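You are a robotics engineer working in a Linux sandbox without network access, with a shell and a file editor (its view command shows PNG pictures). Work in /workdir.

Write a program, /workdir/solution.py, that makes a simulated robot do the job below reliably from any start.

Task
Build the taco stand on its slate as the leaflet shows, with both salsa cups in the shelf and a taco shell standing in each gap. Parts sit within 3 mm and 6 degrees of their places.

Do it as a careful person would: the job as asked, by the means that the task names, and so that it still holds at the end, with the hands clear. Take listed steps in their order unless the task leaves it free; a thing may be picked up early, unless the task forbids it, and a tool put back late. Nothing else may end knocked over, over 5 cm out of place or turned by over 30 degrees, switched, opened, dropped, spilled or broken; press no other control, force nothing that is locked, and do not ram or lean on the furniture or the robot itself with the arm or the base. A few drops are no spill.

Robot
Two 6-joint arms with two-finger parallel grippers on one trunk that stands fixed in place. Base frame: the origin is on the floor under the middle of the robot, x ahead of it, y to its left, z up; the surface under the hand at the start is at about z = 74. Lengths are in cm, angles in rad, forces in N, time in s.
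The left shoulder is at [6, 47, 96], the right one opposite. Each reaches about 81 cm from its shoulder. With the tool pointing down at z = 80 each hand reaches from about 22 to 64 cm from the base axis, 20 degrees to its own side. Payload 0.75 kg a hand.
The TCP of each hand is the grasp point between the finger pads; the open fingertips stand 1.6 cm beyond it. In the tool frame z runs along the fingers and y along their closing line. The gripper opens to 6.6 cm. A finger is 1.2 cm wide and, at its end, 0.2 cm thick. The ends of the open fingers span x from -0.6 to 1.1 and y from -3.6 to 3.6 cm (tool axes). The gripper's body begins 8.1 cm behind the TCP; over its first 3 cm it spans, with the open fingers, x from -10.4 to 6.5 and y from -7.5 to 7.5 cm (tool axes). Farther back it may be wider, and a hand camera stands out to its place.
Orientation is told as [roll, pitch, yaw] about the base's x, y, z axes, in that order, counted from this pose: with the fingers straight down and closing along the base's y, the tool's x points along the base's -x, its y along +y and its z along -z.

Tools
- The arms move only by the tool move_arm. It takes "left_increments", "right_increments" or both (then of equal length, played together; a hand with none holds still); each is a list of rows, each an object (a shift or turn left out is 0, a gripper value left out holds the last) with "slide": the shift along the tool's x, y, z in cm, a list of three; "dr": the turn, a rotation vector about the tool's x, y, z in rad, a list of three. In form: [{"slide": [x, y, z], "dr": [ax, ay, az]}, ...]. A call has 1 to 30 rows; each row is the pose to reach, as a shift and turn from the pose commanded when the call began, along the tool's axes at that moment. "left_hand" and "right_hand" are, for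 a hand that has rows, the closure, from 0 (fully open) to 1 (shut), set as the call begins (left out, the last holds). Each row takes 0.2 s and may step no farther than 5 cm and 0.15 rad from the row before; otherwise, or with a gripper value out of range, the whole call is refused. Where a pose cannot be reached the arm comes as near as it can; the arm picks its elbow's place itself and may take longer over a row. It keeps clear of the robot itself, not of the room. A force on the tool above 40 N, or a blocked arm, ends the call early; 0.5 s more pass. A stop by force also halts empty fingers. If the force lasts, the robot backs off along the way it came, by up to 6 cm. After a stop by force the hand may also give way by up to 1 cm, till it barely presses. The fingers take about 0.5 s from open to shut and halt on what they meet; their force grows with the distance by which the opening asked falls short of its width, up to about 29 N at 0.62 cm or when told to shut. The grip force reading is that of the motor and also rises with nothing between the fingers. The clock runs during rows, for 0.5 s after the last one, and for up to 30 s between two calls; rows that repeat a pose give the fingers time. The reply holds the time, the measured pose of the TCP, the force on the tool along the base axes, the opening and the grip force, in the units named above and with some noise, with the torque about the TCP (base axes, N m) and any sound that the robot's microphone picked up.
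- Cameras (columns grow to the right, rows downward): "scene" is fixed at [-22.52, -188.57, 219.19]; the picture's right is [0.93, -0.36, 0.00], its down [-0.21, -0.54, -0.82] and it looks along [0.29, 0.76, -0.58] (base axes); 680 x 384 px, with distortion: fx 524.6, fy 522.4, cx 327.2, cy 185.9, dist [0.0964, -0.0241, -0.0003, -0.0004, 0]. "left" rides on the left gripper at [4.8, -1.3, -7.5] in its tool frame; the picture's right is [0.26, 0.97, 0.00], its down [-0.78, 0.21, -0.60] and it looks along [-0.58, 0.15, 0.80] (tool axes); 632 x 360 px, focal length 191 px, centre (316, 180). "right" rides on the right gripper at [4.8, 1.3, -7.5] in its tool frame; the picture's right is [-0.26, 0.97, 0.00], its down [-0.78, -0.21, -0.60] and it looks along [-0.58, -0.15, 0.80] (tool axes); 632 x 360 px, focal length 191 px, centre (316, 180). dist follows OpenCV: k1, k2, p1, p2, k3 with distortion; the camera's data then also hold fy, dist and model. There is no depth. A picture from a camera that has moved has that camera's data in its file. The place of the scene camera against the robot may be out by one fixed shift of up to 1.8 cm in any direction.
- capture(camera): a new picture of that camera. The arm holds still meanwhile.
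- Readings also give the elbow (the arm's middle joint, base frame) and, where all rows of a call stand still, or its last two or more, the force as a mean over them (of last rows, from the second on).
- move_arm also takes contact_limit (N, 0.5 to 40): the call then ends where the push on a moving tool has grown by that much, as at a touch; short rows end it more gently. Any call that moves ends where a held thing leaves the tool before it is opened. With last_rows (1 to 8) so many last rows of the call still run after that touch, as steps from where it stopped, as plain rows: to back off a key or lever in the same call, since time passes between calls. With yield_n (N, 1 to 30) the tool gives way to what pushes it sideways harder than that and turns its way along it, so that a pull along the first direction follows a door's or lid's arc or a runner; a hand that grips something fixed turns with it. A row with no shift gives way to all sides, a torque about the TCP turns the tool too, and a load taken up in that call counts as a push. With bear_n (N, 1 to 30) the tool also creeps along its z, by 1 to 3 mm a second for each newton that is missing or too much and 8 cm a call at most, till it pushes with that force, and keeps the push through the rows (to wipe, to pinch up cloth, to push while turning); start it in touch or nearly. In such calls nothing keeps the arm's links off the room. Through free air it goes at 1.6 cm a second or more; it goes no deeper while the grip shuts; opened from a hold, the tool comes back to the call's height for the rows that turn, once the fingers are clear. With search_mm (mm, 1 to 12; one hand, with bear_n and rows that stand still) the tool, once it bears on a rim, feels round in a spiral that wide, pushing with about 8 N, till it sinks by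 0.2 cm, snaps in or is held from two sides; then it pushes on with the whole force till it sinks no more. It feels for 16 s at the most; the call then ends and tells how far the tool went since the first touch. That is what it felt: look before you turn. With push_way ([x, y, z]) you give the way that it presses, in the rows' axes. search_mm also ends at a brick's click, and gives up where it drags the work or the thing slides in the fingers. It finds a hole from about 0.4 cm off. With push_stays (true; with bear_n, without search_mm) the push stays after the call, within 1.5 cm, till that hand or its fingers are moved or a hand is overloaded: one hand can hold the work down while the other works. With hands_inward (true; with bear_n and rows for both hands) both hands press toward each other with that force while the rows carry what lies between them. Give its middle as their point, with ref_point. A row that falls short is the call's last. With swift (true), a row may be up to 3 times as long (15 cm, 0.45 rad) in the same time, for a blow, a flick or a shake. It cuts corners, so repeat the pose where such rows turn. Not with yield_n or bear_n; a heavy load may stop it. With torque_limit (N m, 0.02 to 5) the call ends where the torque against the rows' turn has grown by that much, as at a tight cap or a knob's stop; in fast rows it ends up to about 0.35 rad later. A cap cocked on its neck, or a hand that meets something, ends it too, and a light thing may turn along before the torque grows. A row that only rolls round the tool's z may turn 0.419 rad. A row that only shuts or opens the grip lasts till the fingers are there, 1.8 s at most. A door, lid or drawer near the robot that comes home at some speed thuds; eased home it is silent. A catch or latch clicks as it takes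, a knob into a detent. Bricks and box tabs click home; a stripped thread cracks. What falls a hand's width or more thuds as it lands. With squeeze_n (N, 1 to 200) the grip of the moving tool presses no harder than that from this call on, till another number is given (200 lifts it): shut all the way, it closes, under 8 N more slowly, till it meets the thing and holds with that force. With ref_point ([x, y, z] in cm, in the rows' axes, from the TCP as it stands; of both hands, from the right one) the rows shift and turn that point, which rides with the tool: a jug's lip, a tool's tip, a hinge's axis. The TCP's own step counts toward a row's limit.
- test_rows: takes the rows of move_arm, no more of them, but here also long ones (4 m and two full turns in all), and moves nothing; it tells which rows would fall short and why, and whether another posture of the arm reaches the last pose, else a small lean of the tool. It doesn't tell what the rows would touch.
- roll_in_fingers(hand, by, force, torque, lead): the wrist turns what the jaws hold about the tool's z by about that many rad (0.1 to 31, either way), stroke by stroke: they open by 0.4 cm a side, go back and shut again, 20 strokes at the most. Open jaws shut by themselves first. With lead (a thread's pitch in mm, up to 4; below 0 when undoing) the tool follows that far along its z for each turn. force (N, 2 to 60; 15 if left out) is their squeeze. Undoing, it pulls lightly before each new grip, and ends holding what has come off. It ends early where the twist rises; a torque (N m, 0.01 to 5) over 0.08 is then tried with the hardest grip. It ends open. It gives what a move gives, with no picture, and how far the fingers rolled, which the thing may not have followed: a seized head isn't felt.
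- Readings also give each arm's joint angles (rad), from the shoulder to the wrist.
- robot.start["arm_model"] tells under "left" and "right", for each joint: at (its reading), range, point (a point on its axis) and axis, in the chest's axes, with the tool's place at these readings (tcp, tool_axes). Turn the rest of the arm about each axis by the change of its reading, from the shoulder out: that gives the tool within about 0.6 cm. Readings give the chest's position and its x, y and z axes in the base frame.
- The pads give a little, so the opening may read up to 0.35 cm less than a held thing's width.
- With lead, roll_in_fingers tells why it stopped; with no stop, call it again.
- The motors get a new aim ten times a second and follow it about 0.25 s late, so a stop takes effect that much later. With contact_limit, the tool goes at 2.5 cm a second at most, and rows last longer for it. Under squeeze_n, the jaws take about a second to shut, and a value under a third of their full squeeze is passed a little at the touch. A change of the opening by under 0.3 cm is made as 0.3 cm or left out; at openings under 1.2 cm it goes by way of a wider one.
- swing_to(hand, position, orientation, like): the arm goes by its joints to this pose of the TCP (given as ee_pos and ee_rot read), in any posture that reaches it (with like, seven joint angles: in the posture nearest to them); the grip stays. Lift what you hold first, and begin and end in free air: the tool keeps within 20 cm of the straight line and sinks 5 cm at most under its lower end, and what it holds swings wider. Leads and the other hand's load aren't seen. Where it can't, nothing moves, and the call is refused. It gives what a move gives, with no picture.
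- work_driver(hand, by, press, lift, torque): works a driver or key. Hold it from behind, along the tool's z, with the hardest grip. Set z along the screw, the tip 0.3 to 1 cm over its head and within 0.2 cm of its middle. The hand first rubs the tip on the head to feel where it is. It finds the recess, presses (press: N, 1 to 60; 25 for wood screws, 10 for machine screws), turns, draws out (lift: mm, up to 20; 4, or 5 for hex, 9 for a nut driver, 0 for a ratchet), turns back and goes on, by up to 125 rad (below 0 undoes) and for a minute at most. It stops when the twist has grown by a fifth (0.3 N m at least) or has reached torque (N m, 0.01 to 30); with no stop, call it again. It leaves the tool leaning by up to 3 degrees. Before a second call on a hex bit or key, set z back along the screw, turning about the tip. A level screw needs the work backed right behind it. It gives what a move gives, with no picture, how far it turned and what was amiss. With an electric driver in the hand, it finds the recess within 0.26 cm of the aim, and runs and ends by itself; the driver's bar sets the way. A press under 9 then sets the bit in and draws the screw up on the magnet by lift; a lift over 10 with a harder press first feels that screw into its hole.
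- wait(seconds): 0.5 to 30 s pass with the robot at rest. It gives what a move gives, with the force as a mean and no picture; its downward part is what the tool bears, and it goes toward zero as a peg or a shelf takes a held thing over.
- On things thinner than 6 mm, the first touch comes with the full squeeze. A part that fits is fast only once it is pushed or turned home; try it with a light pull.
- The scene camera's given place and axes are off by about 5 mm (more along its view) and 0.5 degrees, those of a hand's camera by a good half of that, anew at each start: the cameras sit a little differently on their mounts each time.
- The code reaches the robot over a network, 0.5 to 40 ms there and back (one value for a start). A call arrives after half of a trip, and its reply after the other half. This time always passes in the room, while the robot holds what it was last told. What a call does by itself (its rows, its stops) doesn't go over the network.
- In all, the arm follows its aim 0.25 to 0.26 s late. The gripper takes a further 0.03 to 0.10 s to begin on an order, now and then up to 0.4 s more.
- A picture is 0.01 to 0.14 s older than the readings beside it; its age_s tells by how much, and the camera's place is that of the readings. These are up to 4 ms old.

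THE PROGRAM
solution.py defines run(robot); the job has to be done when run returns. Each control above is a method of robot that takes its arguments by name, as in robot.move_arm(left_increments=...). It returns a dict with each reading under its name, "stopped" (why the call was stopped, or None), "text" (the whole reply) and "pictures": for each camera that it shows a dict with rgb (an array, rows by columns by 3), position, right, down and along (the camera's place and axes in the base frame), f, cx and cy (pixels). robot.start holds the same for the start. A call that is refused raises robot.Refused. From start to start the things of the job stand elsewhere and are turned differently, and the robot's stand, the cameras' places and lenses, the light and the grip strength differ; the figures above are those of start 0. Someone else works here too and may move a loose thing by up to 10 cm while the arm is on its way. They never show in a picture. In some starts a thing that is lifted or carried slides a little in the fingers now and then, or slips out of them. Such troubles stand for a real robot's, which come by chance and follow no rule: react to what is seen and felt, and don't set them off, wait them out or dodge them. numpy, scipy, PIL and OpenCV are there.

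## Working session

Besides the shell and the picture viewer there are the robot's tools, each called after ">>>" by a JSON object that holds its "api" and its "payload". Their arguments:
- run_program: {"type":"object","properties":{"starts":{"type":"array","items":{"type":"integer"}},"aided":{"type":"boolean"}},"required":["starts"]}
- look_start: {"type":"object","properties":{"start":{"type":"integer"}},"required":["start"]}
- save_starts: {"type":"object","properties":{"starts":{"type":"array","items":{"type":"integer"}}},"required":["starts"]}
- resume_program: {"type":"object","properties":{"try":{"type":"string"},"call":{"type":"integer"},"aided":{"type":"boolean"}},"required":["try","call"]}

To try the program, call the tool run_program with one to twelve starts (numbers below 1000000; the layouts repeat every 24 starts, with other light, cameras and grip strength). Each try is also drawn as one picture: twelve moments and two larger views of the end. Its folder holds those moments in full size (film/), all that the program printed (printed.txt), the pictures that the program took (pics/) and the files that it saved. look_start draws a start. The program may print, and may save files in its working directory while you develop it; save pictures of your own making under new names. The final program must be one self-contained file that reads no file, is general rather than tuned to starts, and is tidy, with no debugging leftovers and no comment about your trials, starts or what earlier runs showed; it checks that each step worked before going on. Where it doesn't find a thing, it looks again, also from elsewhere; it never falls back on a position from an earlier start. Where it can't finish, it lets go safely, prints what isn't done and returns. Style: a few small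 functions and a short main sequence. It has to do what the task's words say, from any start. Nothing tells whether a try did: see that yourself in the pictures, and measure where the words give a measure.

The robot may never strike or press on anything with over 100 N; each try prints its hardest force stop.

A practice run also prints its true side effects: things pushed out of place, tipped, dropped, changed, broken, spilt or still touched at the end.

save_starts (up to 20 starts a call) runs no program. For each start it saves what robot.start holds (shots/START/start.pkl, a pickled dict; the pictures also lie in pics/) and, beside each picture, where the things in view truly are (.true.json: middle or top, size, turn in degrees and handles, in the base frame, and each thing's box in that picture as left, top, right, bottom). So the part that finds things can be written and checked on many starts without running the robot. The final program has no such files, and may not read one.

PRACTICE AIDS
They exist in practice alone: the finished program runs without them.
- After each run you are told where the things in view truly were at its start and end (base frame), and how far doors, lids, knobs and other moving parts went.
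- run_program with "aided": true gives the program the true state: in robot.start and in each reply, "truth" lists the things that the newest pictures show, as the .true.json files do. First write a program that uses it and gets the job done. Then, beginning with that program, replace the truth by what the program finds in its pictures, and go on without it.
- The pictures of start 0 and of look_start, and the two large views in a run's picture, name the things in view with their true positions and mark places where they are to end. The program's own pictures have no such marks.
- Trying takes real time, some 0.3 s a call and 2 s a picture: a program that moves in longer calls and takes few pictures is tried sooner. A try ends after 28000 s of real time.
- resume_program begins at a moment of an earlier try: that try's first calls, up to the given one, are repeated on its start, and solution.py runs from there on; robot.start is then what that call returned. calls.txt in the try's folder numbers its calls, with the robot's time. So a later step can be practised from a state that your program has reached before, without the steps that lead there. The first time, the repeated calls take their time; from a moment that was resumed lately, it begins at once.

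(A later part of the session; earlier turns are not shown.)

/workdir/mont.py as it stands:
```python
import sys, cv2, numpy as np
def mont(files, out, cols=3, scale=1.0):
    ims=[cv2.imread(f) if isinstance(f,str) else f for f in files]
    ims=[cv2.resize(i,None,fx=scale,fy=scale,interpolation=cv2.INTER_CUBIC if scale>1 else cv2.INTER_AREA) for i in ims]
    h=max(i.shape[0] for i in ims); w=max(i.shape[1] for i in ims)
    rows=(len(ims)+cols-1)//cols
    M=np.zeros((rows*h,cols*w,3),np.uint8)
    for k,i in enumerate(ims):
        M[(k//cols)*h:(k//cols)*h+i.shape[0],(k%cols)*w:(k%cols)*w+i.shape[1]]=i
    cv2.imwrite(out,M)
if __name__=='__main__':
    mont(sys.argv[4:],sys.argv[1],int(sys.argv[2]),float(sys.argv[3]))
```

```bash
cd /workdir; cp runs/005_start14/log.pkl tour14.pkl; cat > show.py <<'E'
import pickle,cv2,sys,numpy as np
from mont import mont
def up(l): return cv2.rotate(cv2.cvtColor(l['pic']['rgb'],cv2.COLOR_RGB2BGR),cv2.ROTATE_180)
if __name__=='__main__':
    log=pickle.load(open(sys.argv[1],'rb'))
    idx=eval(sys.argv[2]); ims=[]
    for i in idx:
        im=up(log[i]); cv2.putText(im,str(i),(5,20),0,0.7,(0,255,255),2); ims.append(im)
    mont(ims,'tmp/m.png',int(sys.argv[3]),float(sys.argv[4]))
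E
python3 -c "
import pickle
print([(i,l['tag']) for i,l in enumerate(pickle.load(open('tour14.pkl','rb')))])"
python3 show.py tour14.pkl 'range(0,12)' 3 1
```

```text
[(0, 'leaflet'), (1, 'leaflet'), (2, 'leaflet'), (3, 'leaflet'), (4, 'leaflet'), (5, 'leaflet'), (6, 'slate'), (7, 'slate'), (8, 'slate'), (9, 'slate'), (10, 'slate_end'), (11, 'slate_end'), (12, 'slate_end'), (13, 'rail'), (14, 'rail'), (15, 'rail'), (16, 'rail'), (17, 'rail'), (18, 'rail'), (19, 'rail'), (20, 'rail'), (21, 'rail'), (22, 'rail'), (23, 'rail'), (24, 'rail'), (25, 'rail'), (26, 'shell'), (27, 'shell'), (28, 'shell'), (29, 'shell'), (30, 'cup'), (31, 'cup'), (32, 'cup'), (33, 'shelf'), (34, 'shelf'), (35, 'shelf'), (36, 'shelf'), (37, 'shelf'), (38, 'div'), (39, 'div'), (40, 'div'), (41, 'div'), (42, 'div'), (43, 'div'), (44, 'slate'), (45, 'slate'), (46, 'slate'), (47, 'rail'), (48, 'rail')]
```

View /workdir/tmp/m.png

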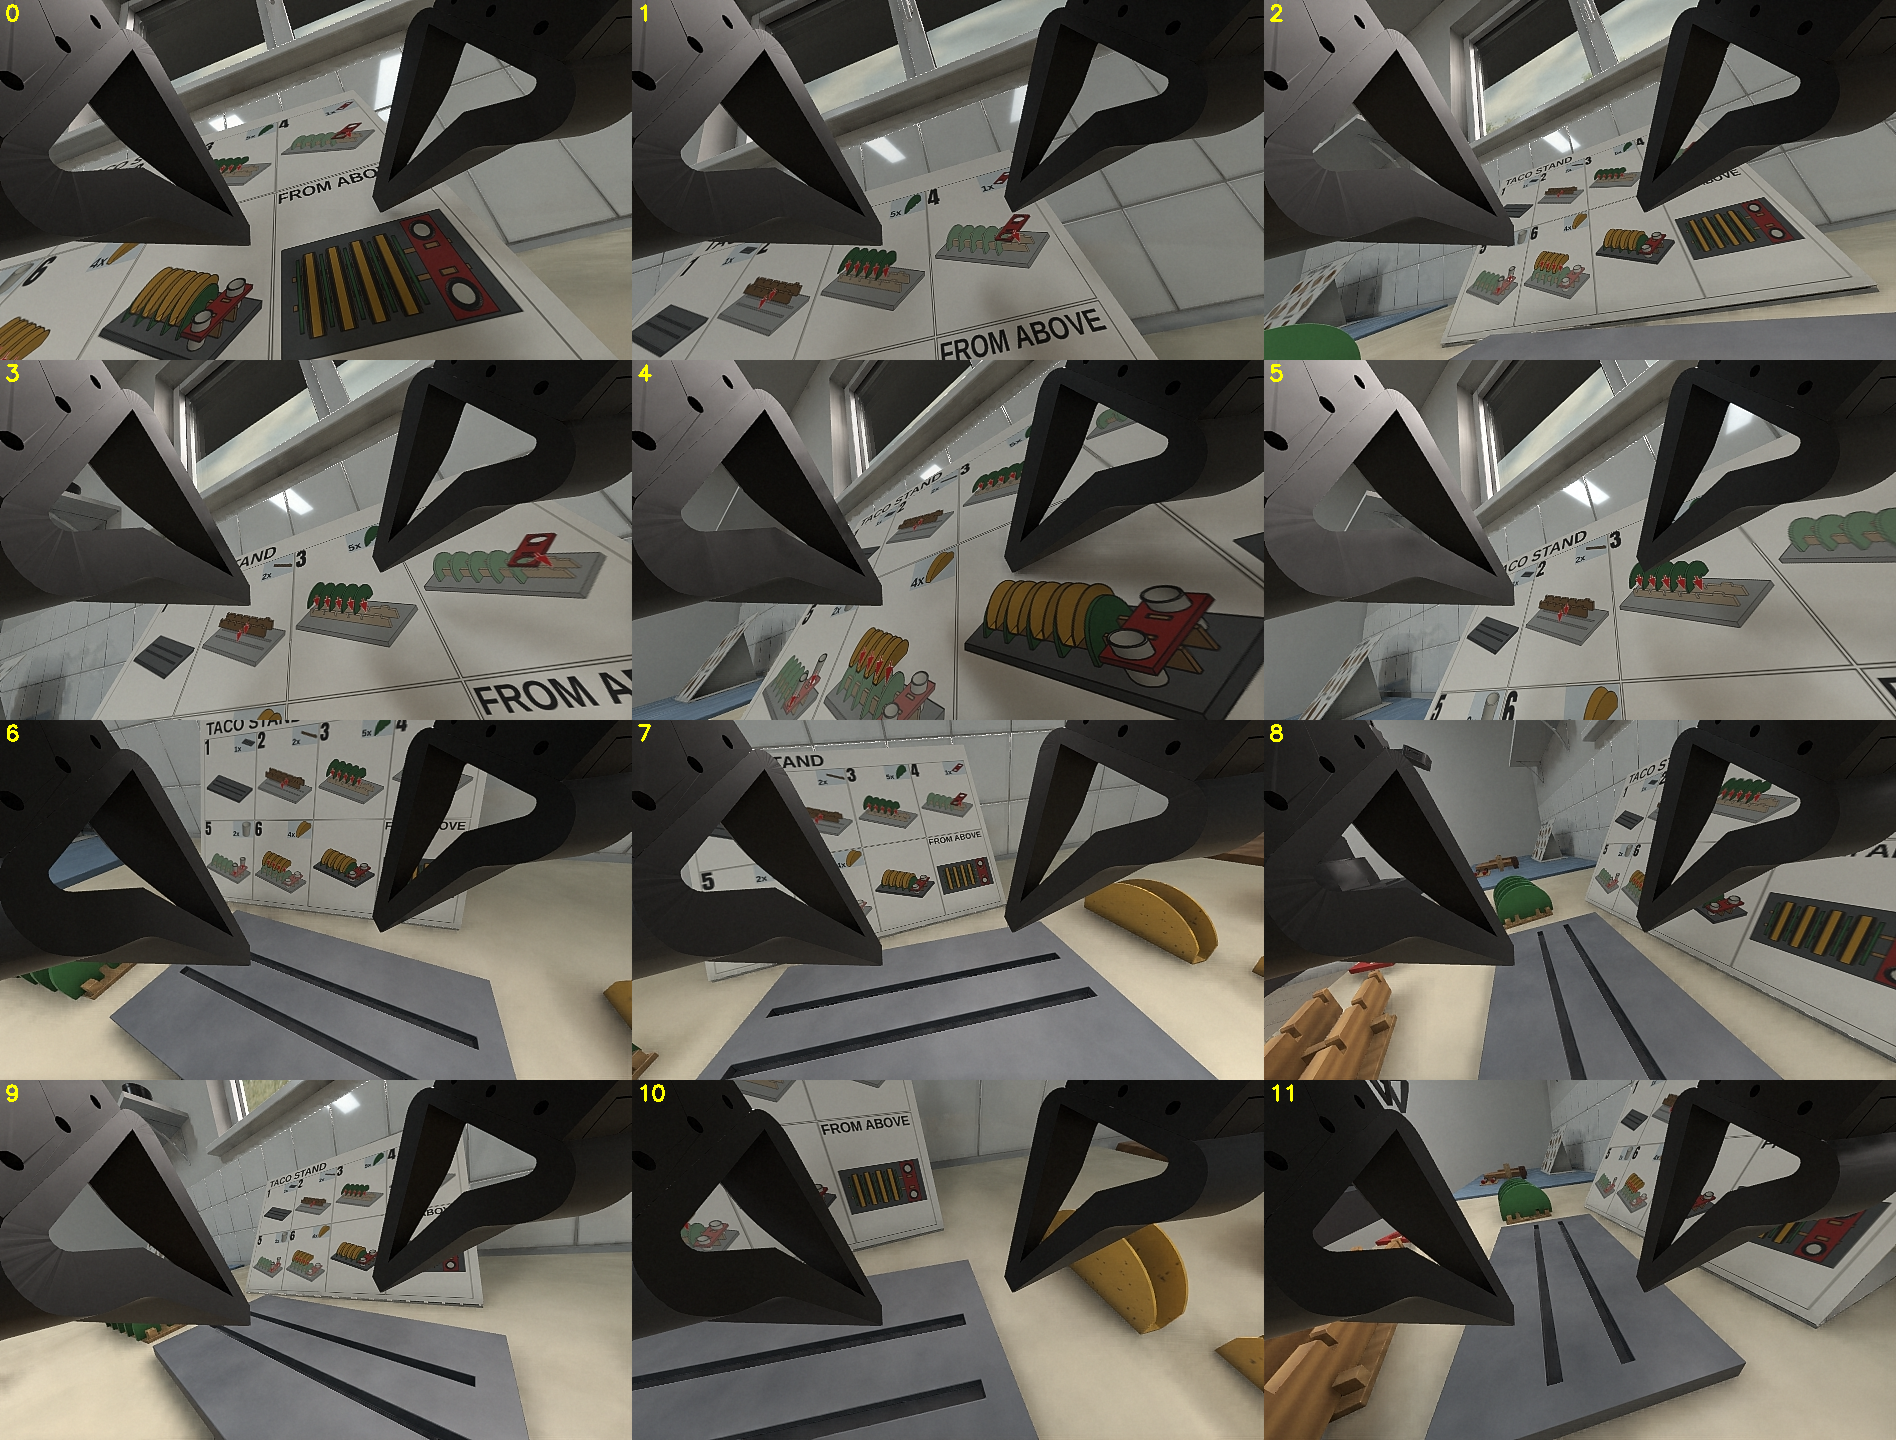

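```bash
cd /workdir; python3 show.py tour14.pkl '[14,15,16,17,19,21,23,24,25,47,48,13]' 3 1; cp tmp/m.png tmp/m2.png; python3 show.py tour14.pkl '[26,27,28,29,31,32,33,35,36,39,41,42]' 3 1
```

```text
(no output)
```

View /workdir/tmp/m2.png

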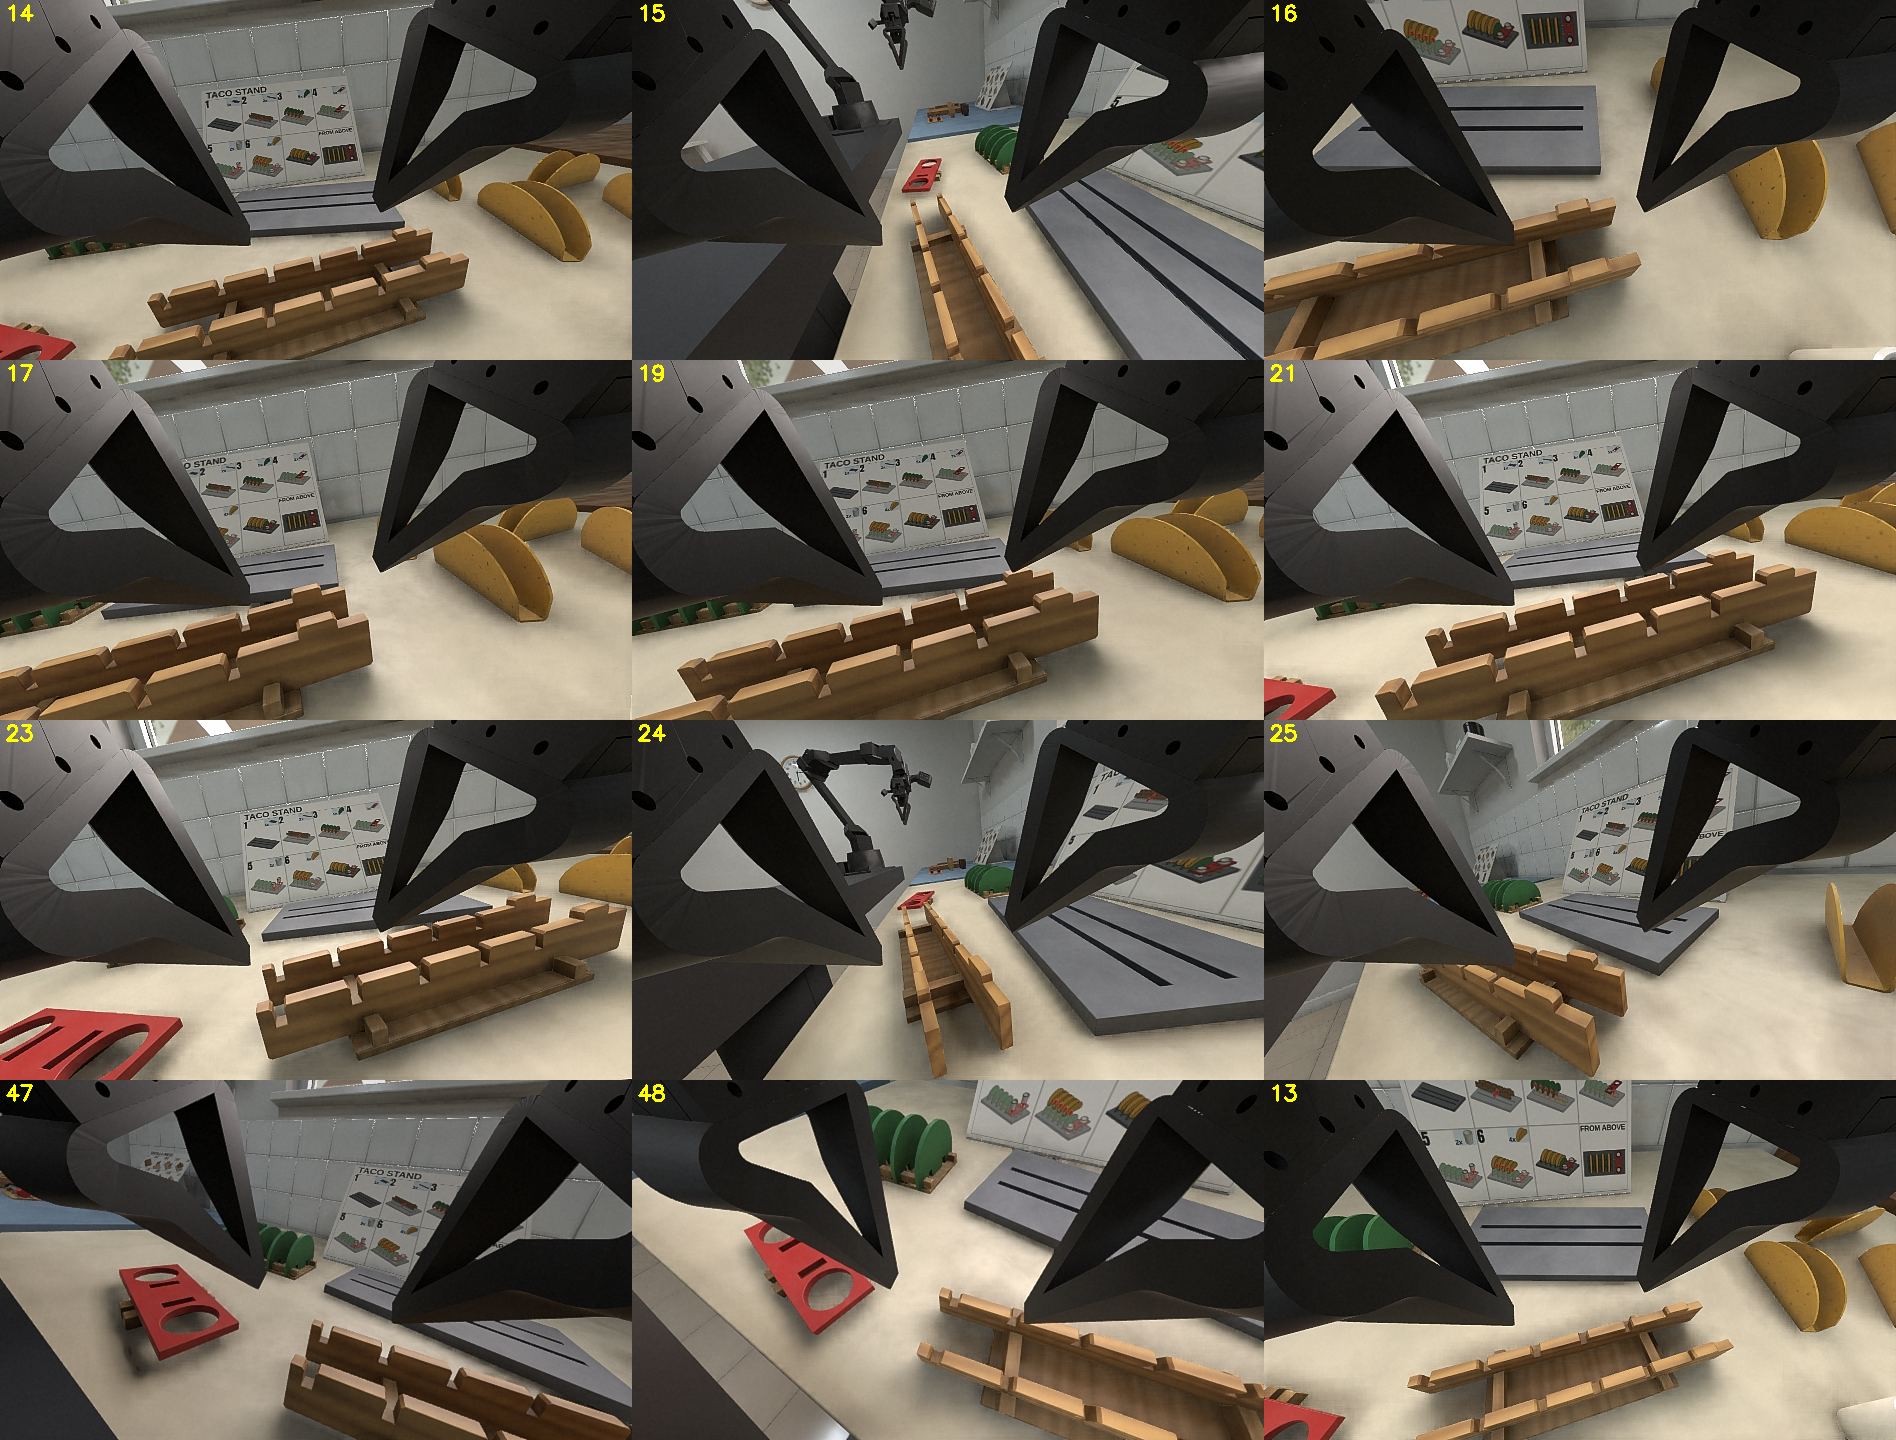

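View /workdir/tmp/m.png

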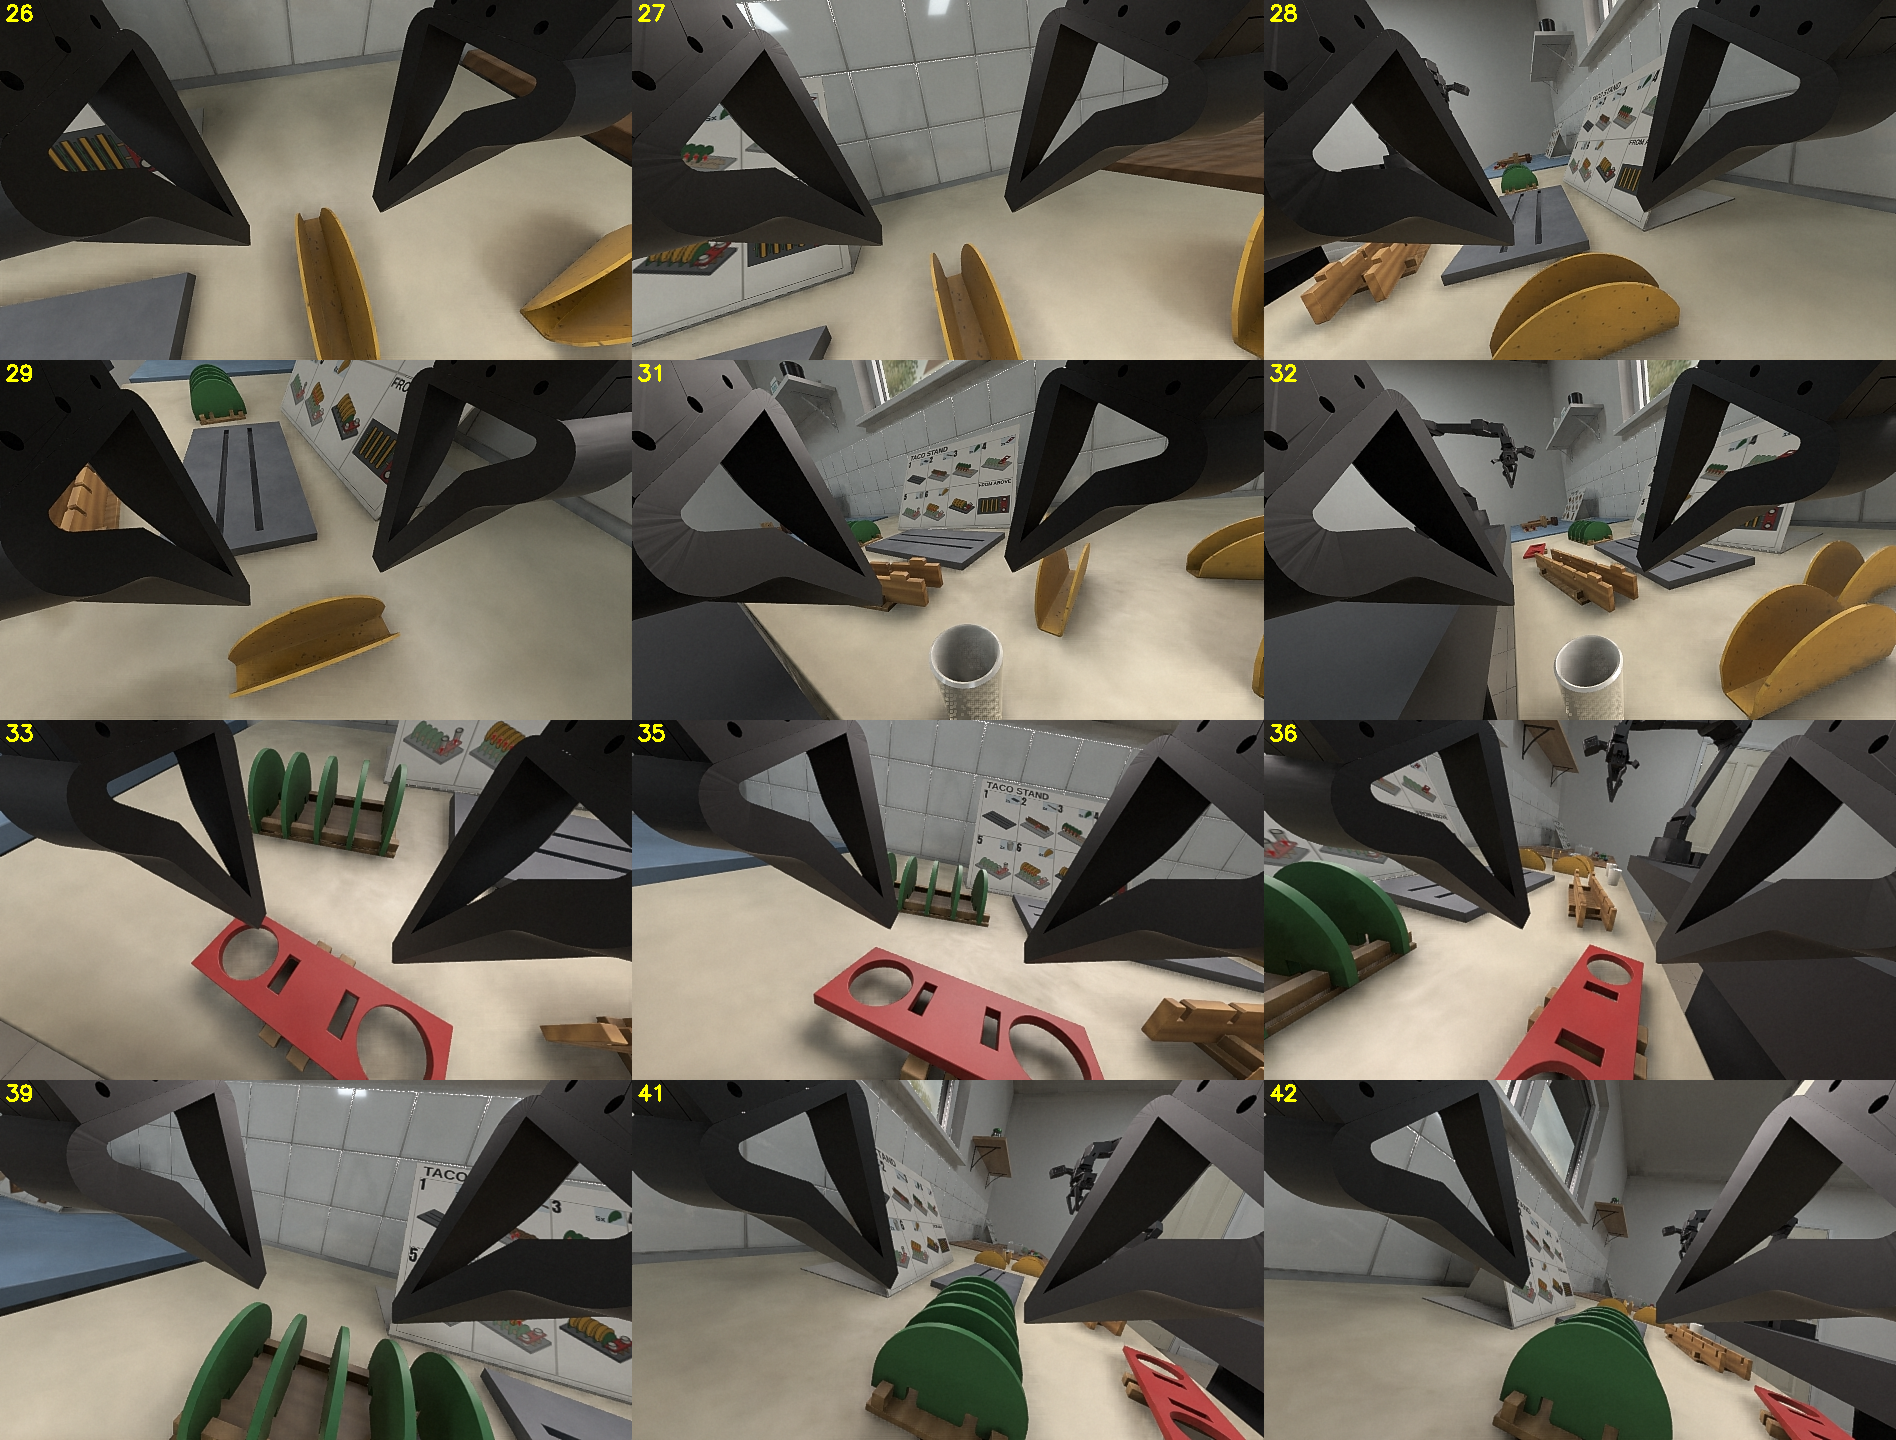

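```bash
cd /workdir; python3 -c "
from show import *
log=pickle.load(open('tour14.pkl','rb'))
def cr(i,x,y,w=160,h=120): return up(log[i])[y:y+h,x:x+w]
mont([cr(23,245,225),cr(17,230,205),cr(24,250,235),cr(25,230,230),cr(47,270,230),cr(42,230,240),cr(31,380,170),cr(32,240,240),cr(0,380,200)],'tmp/m.png',3,4)
"
```

```text
(no output)
```

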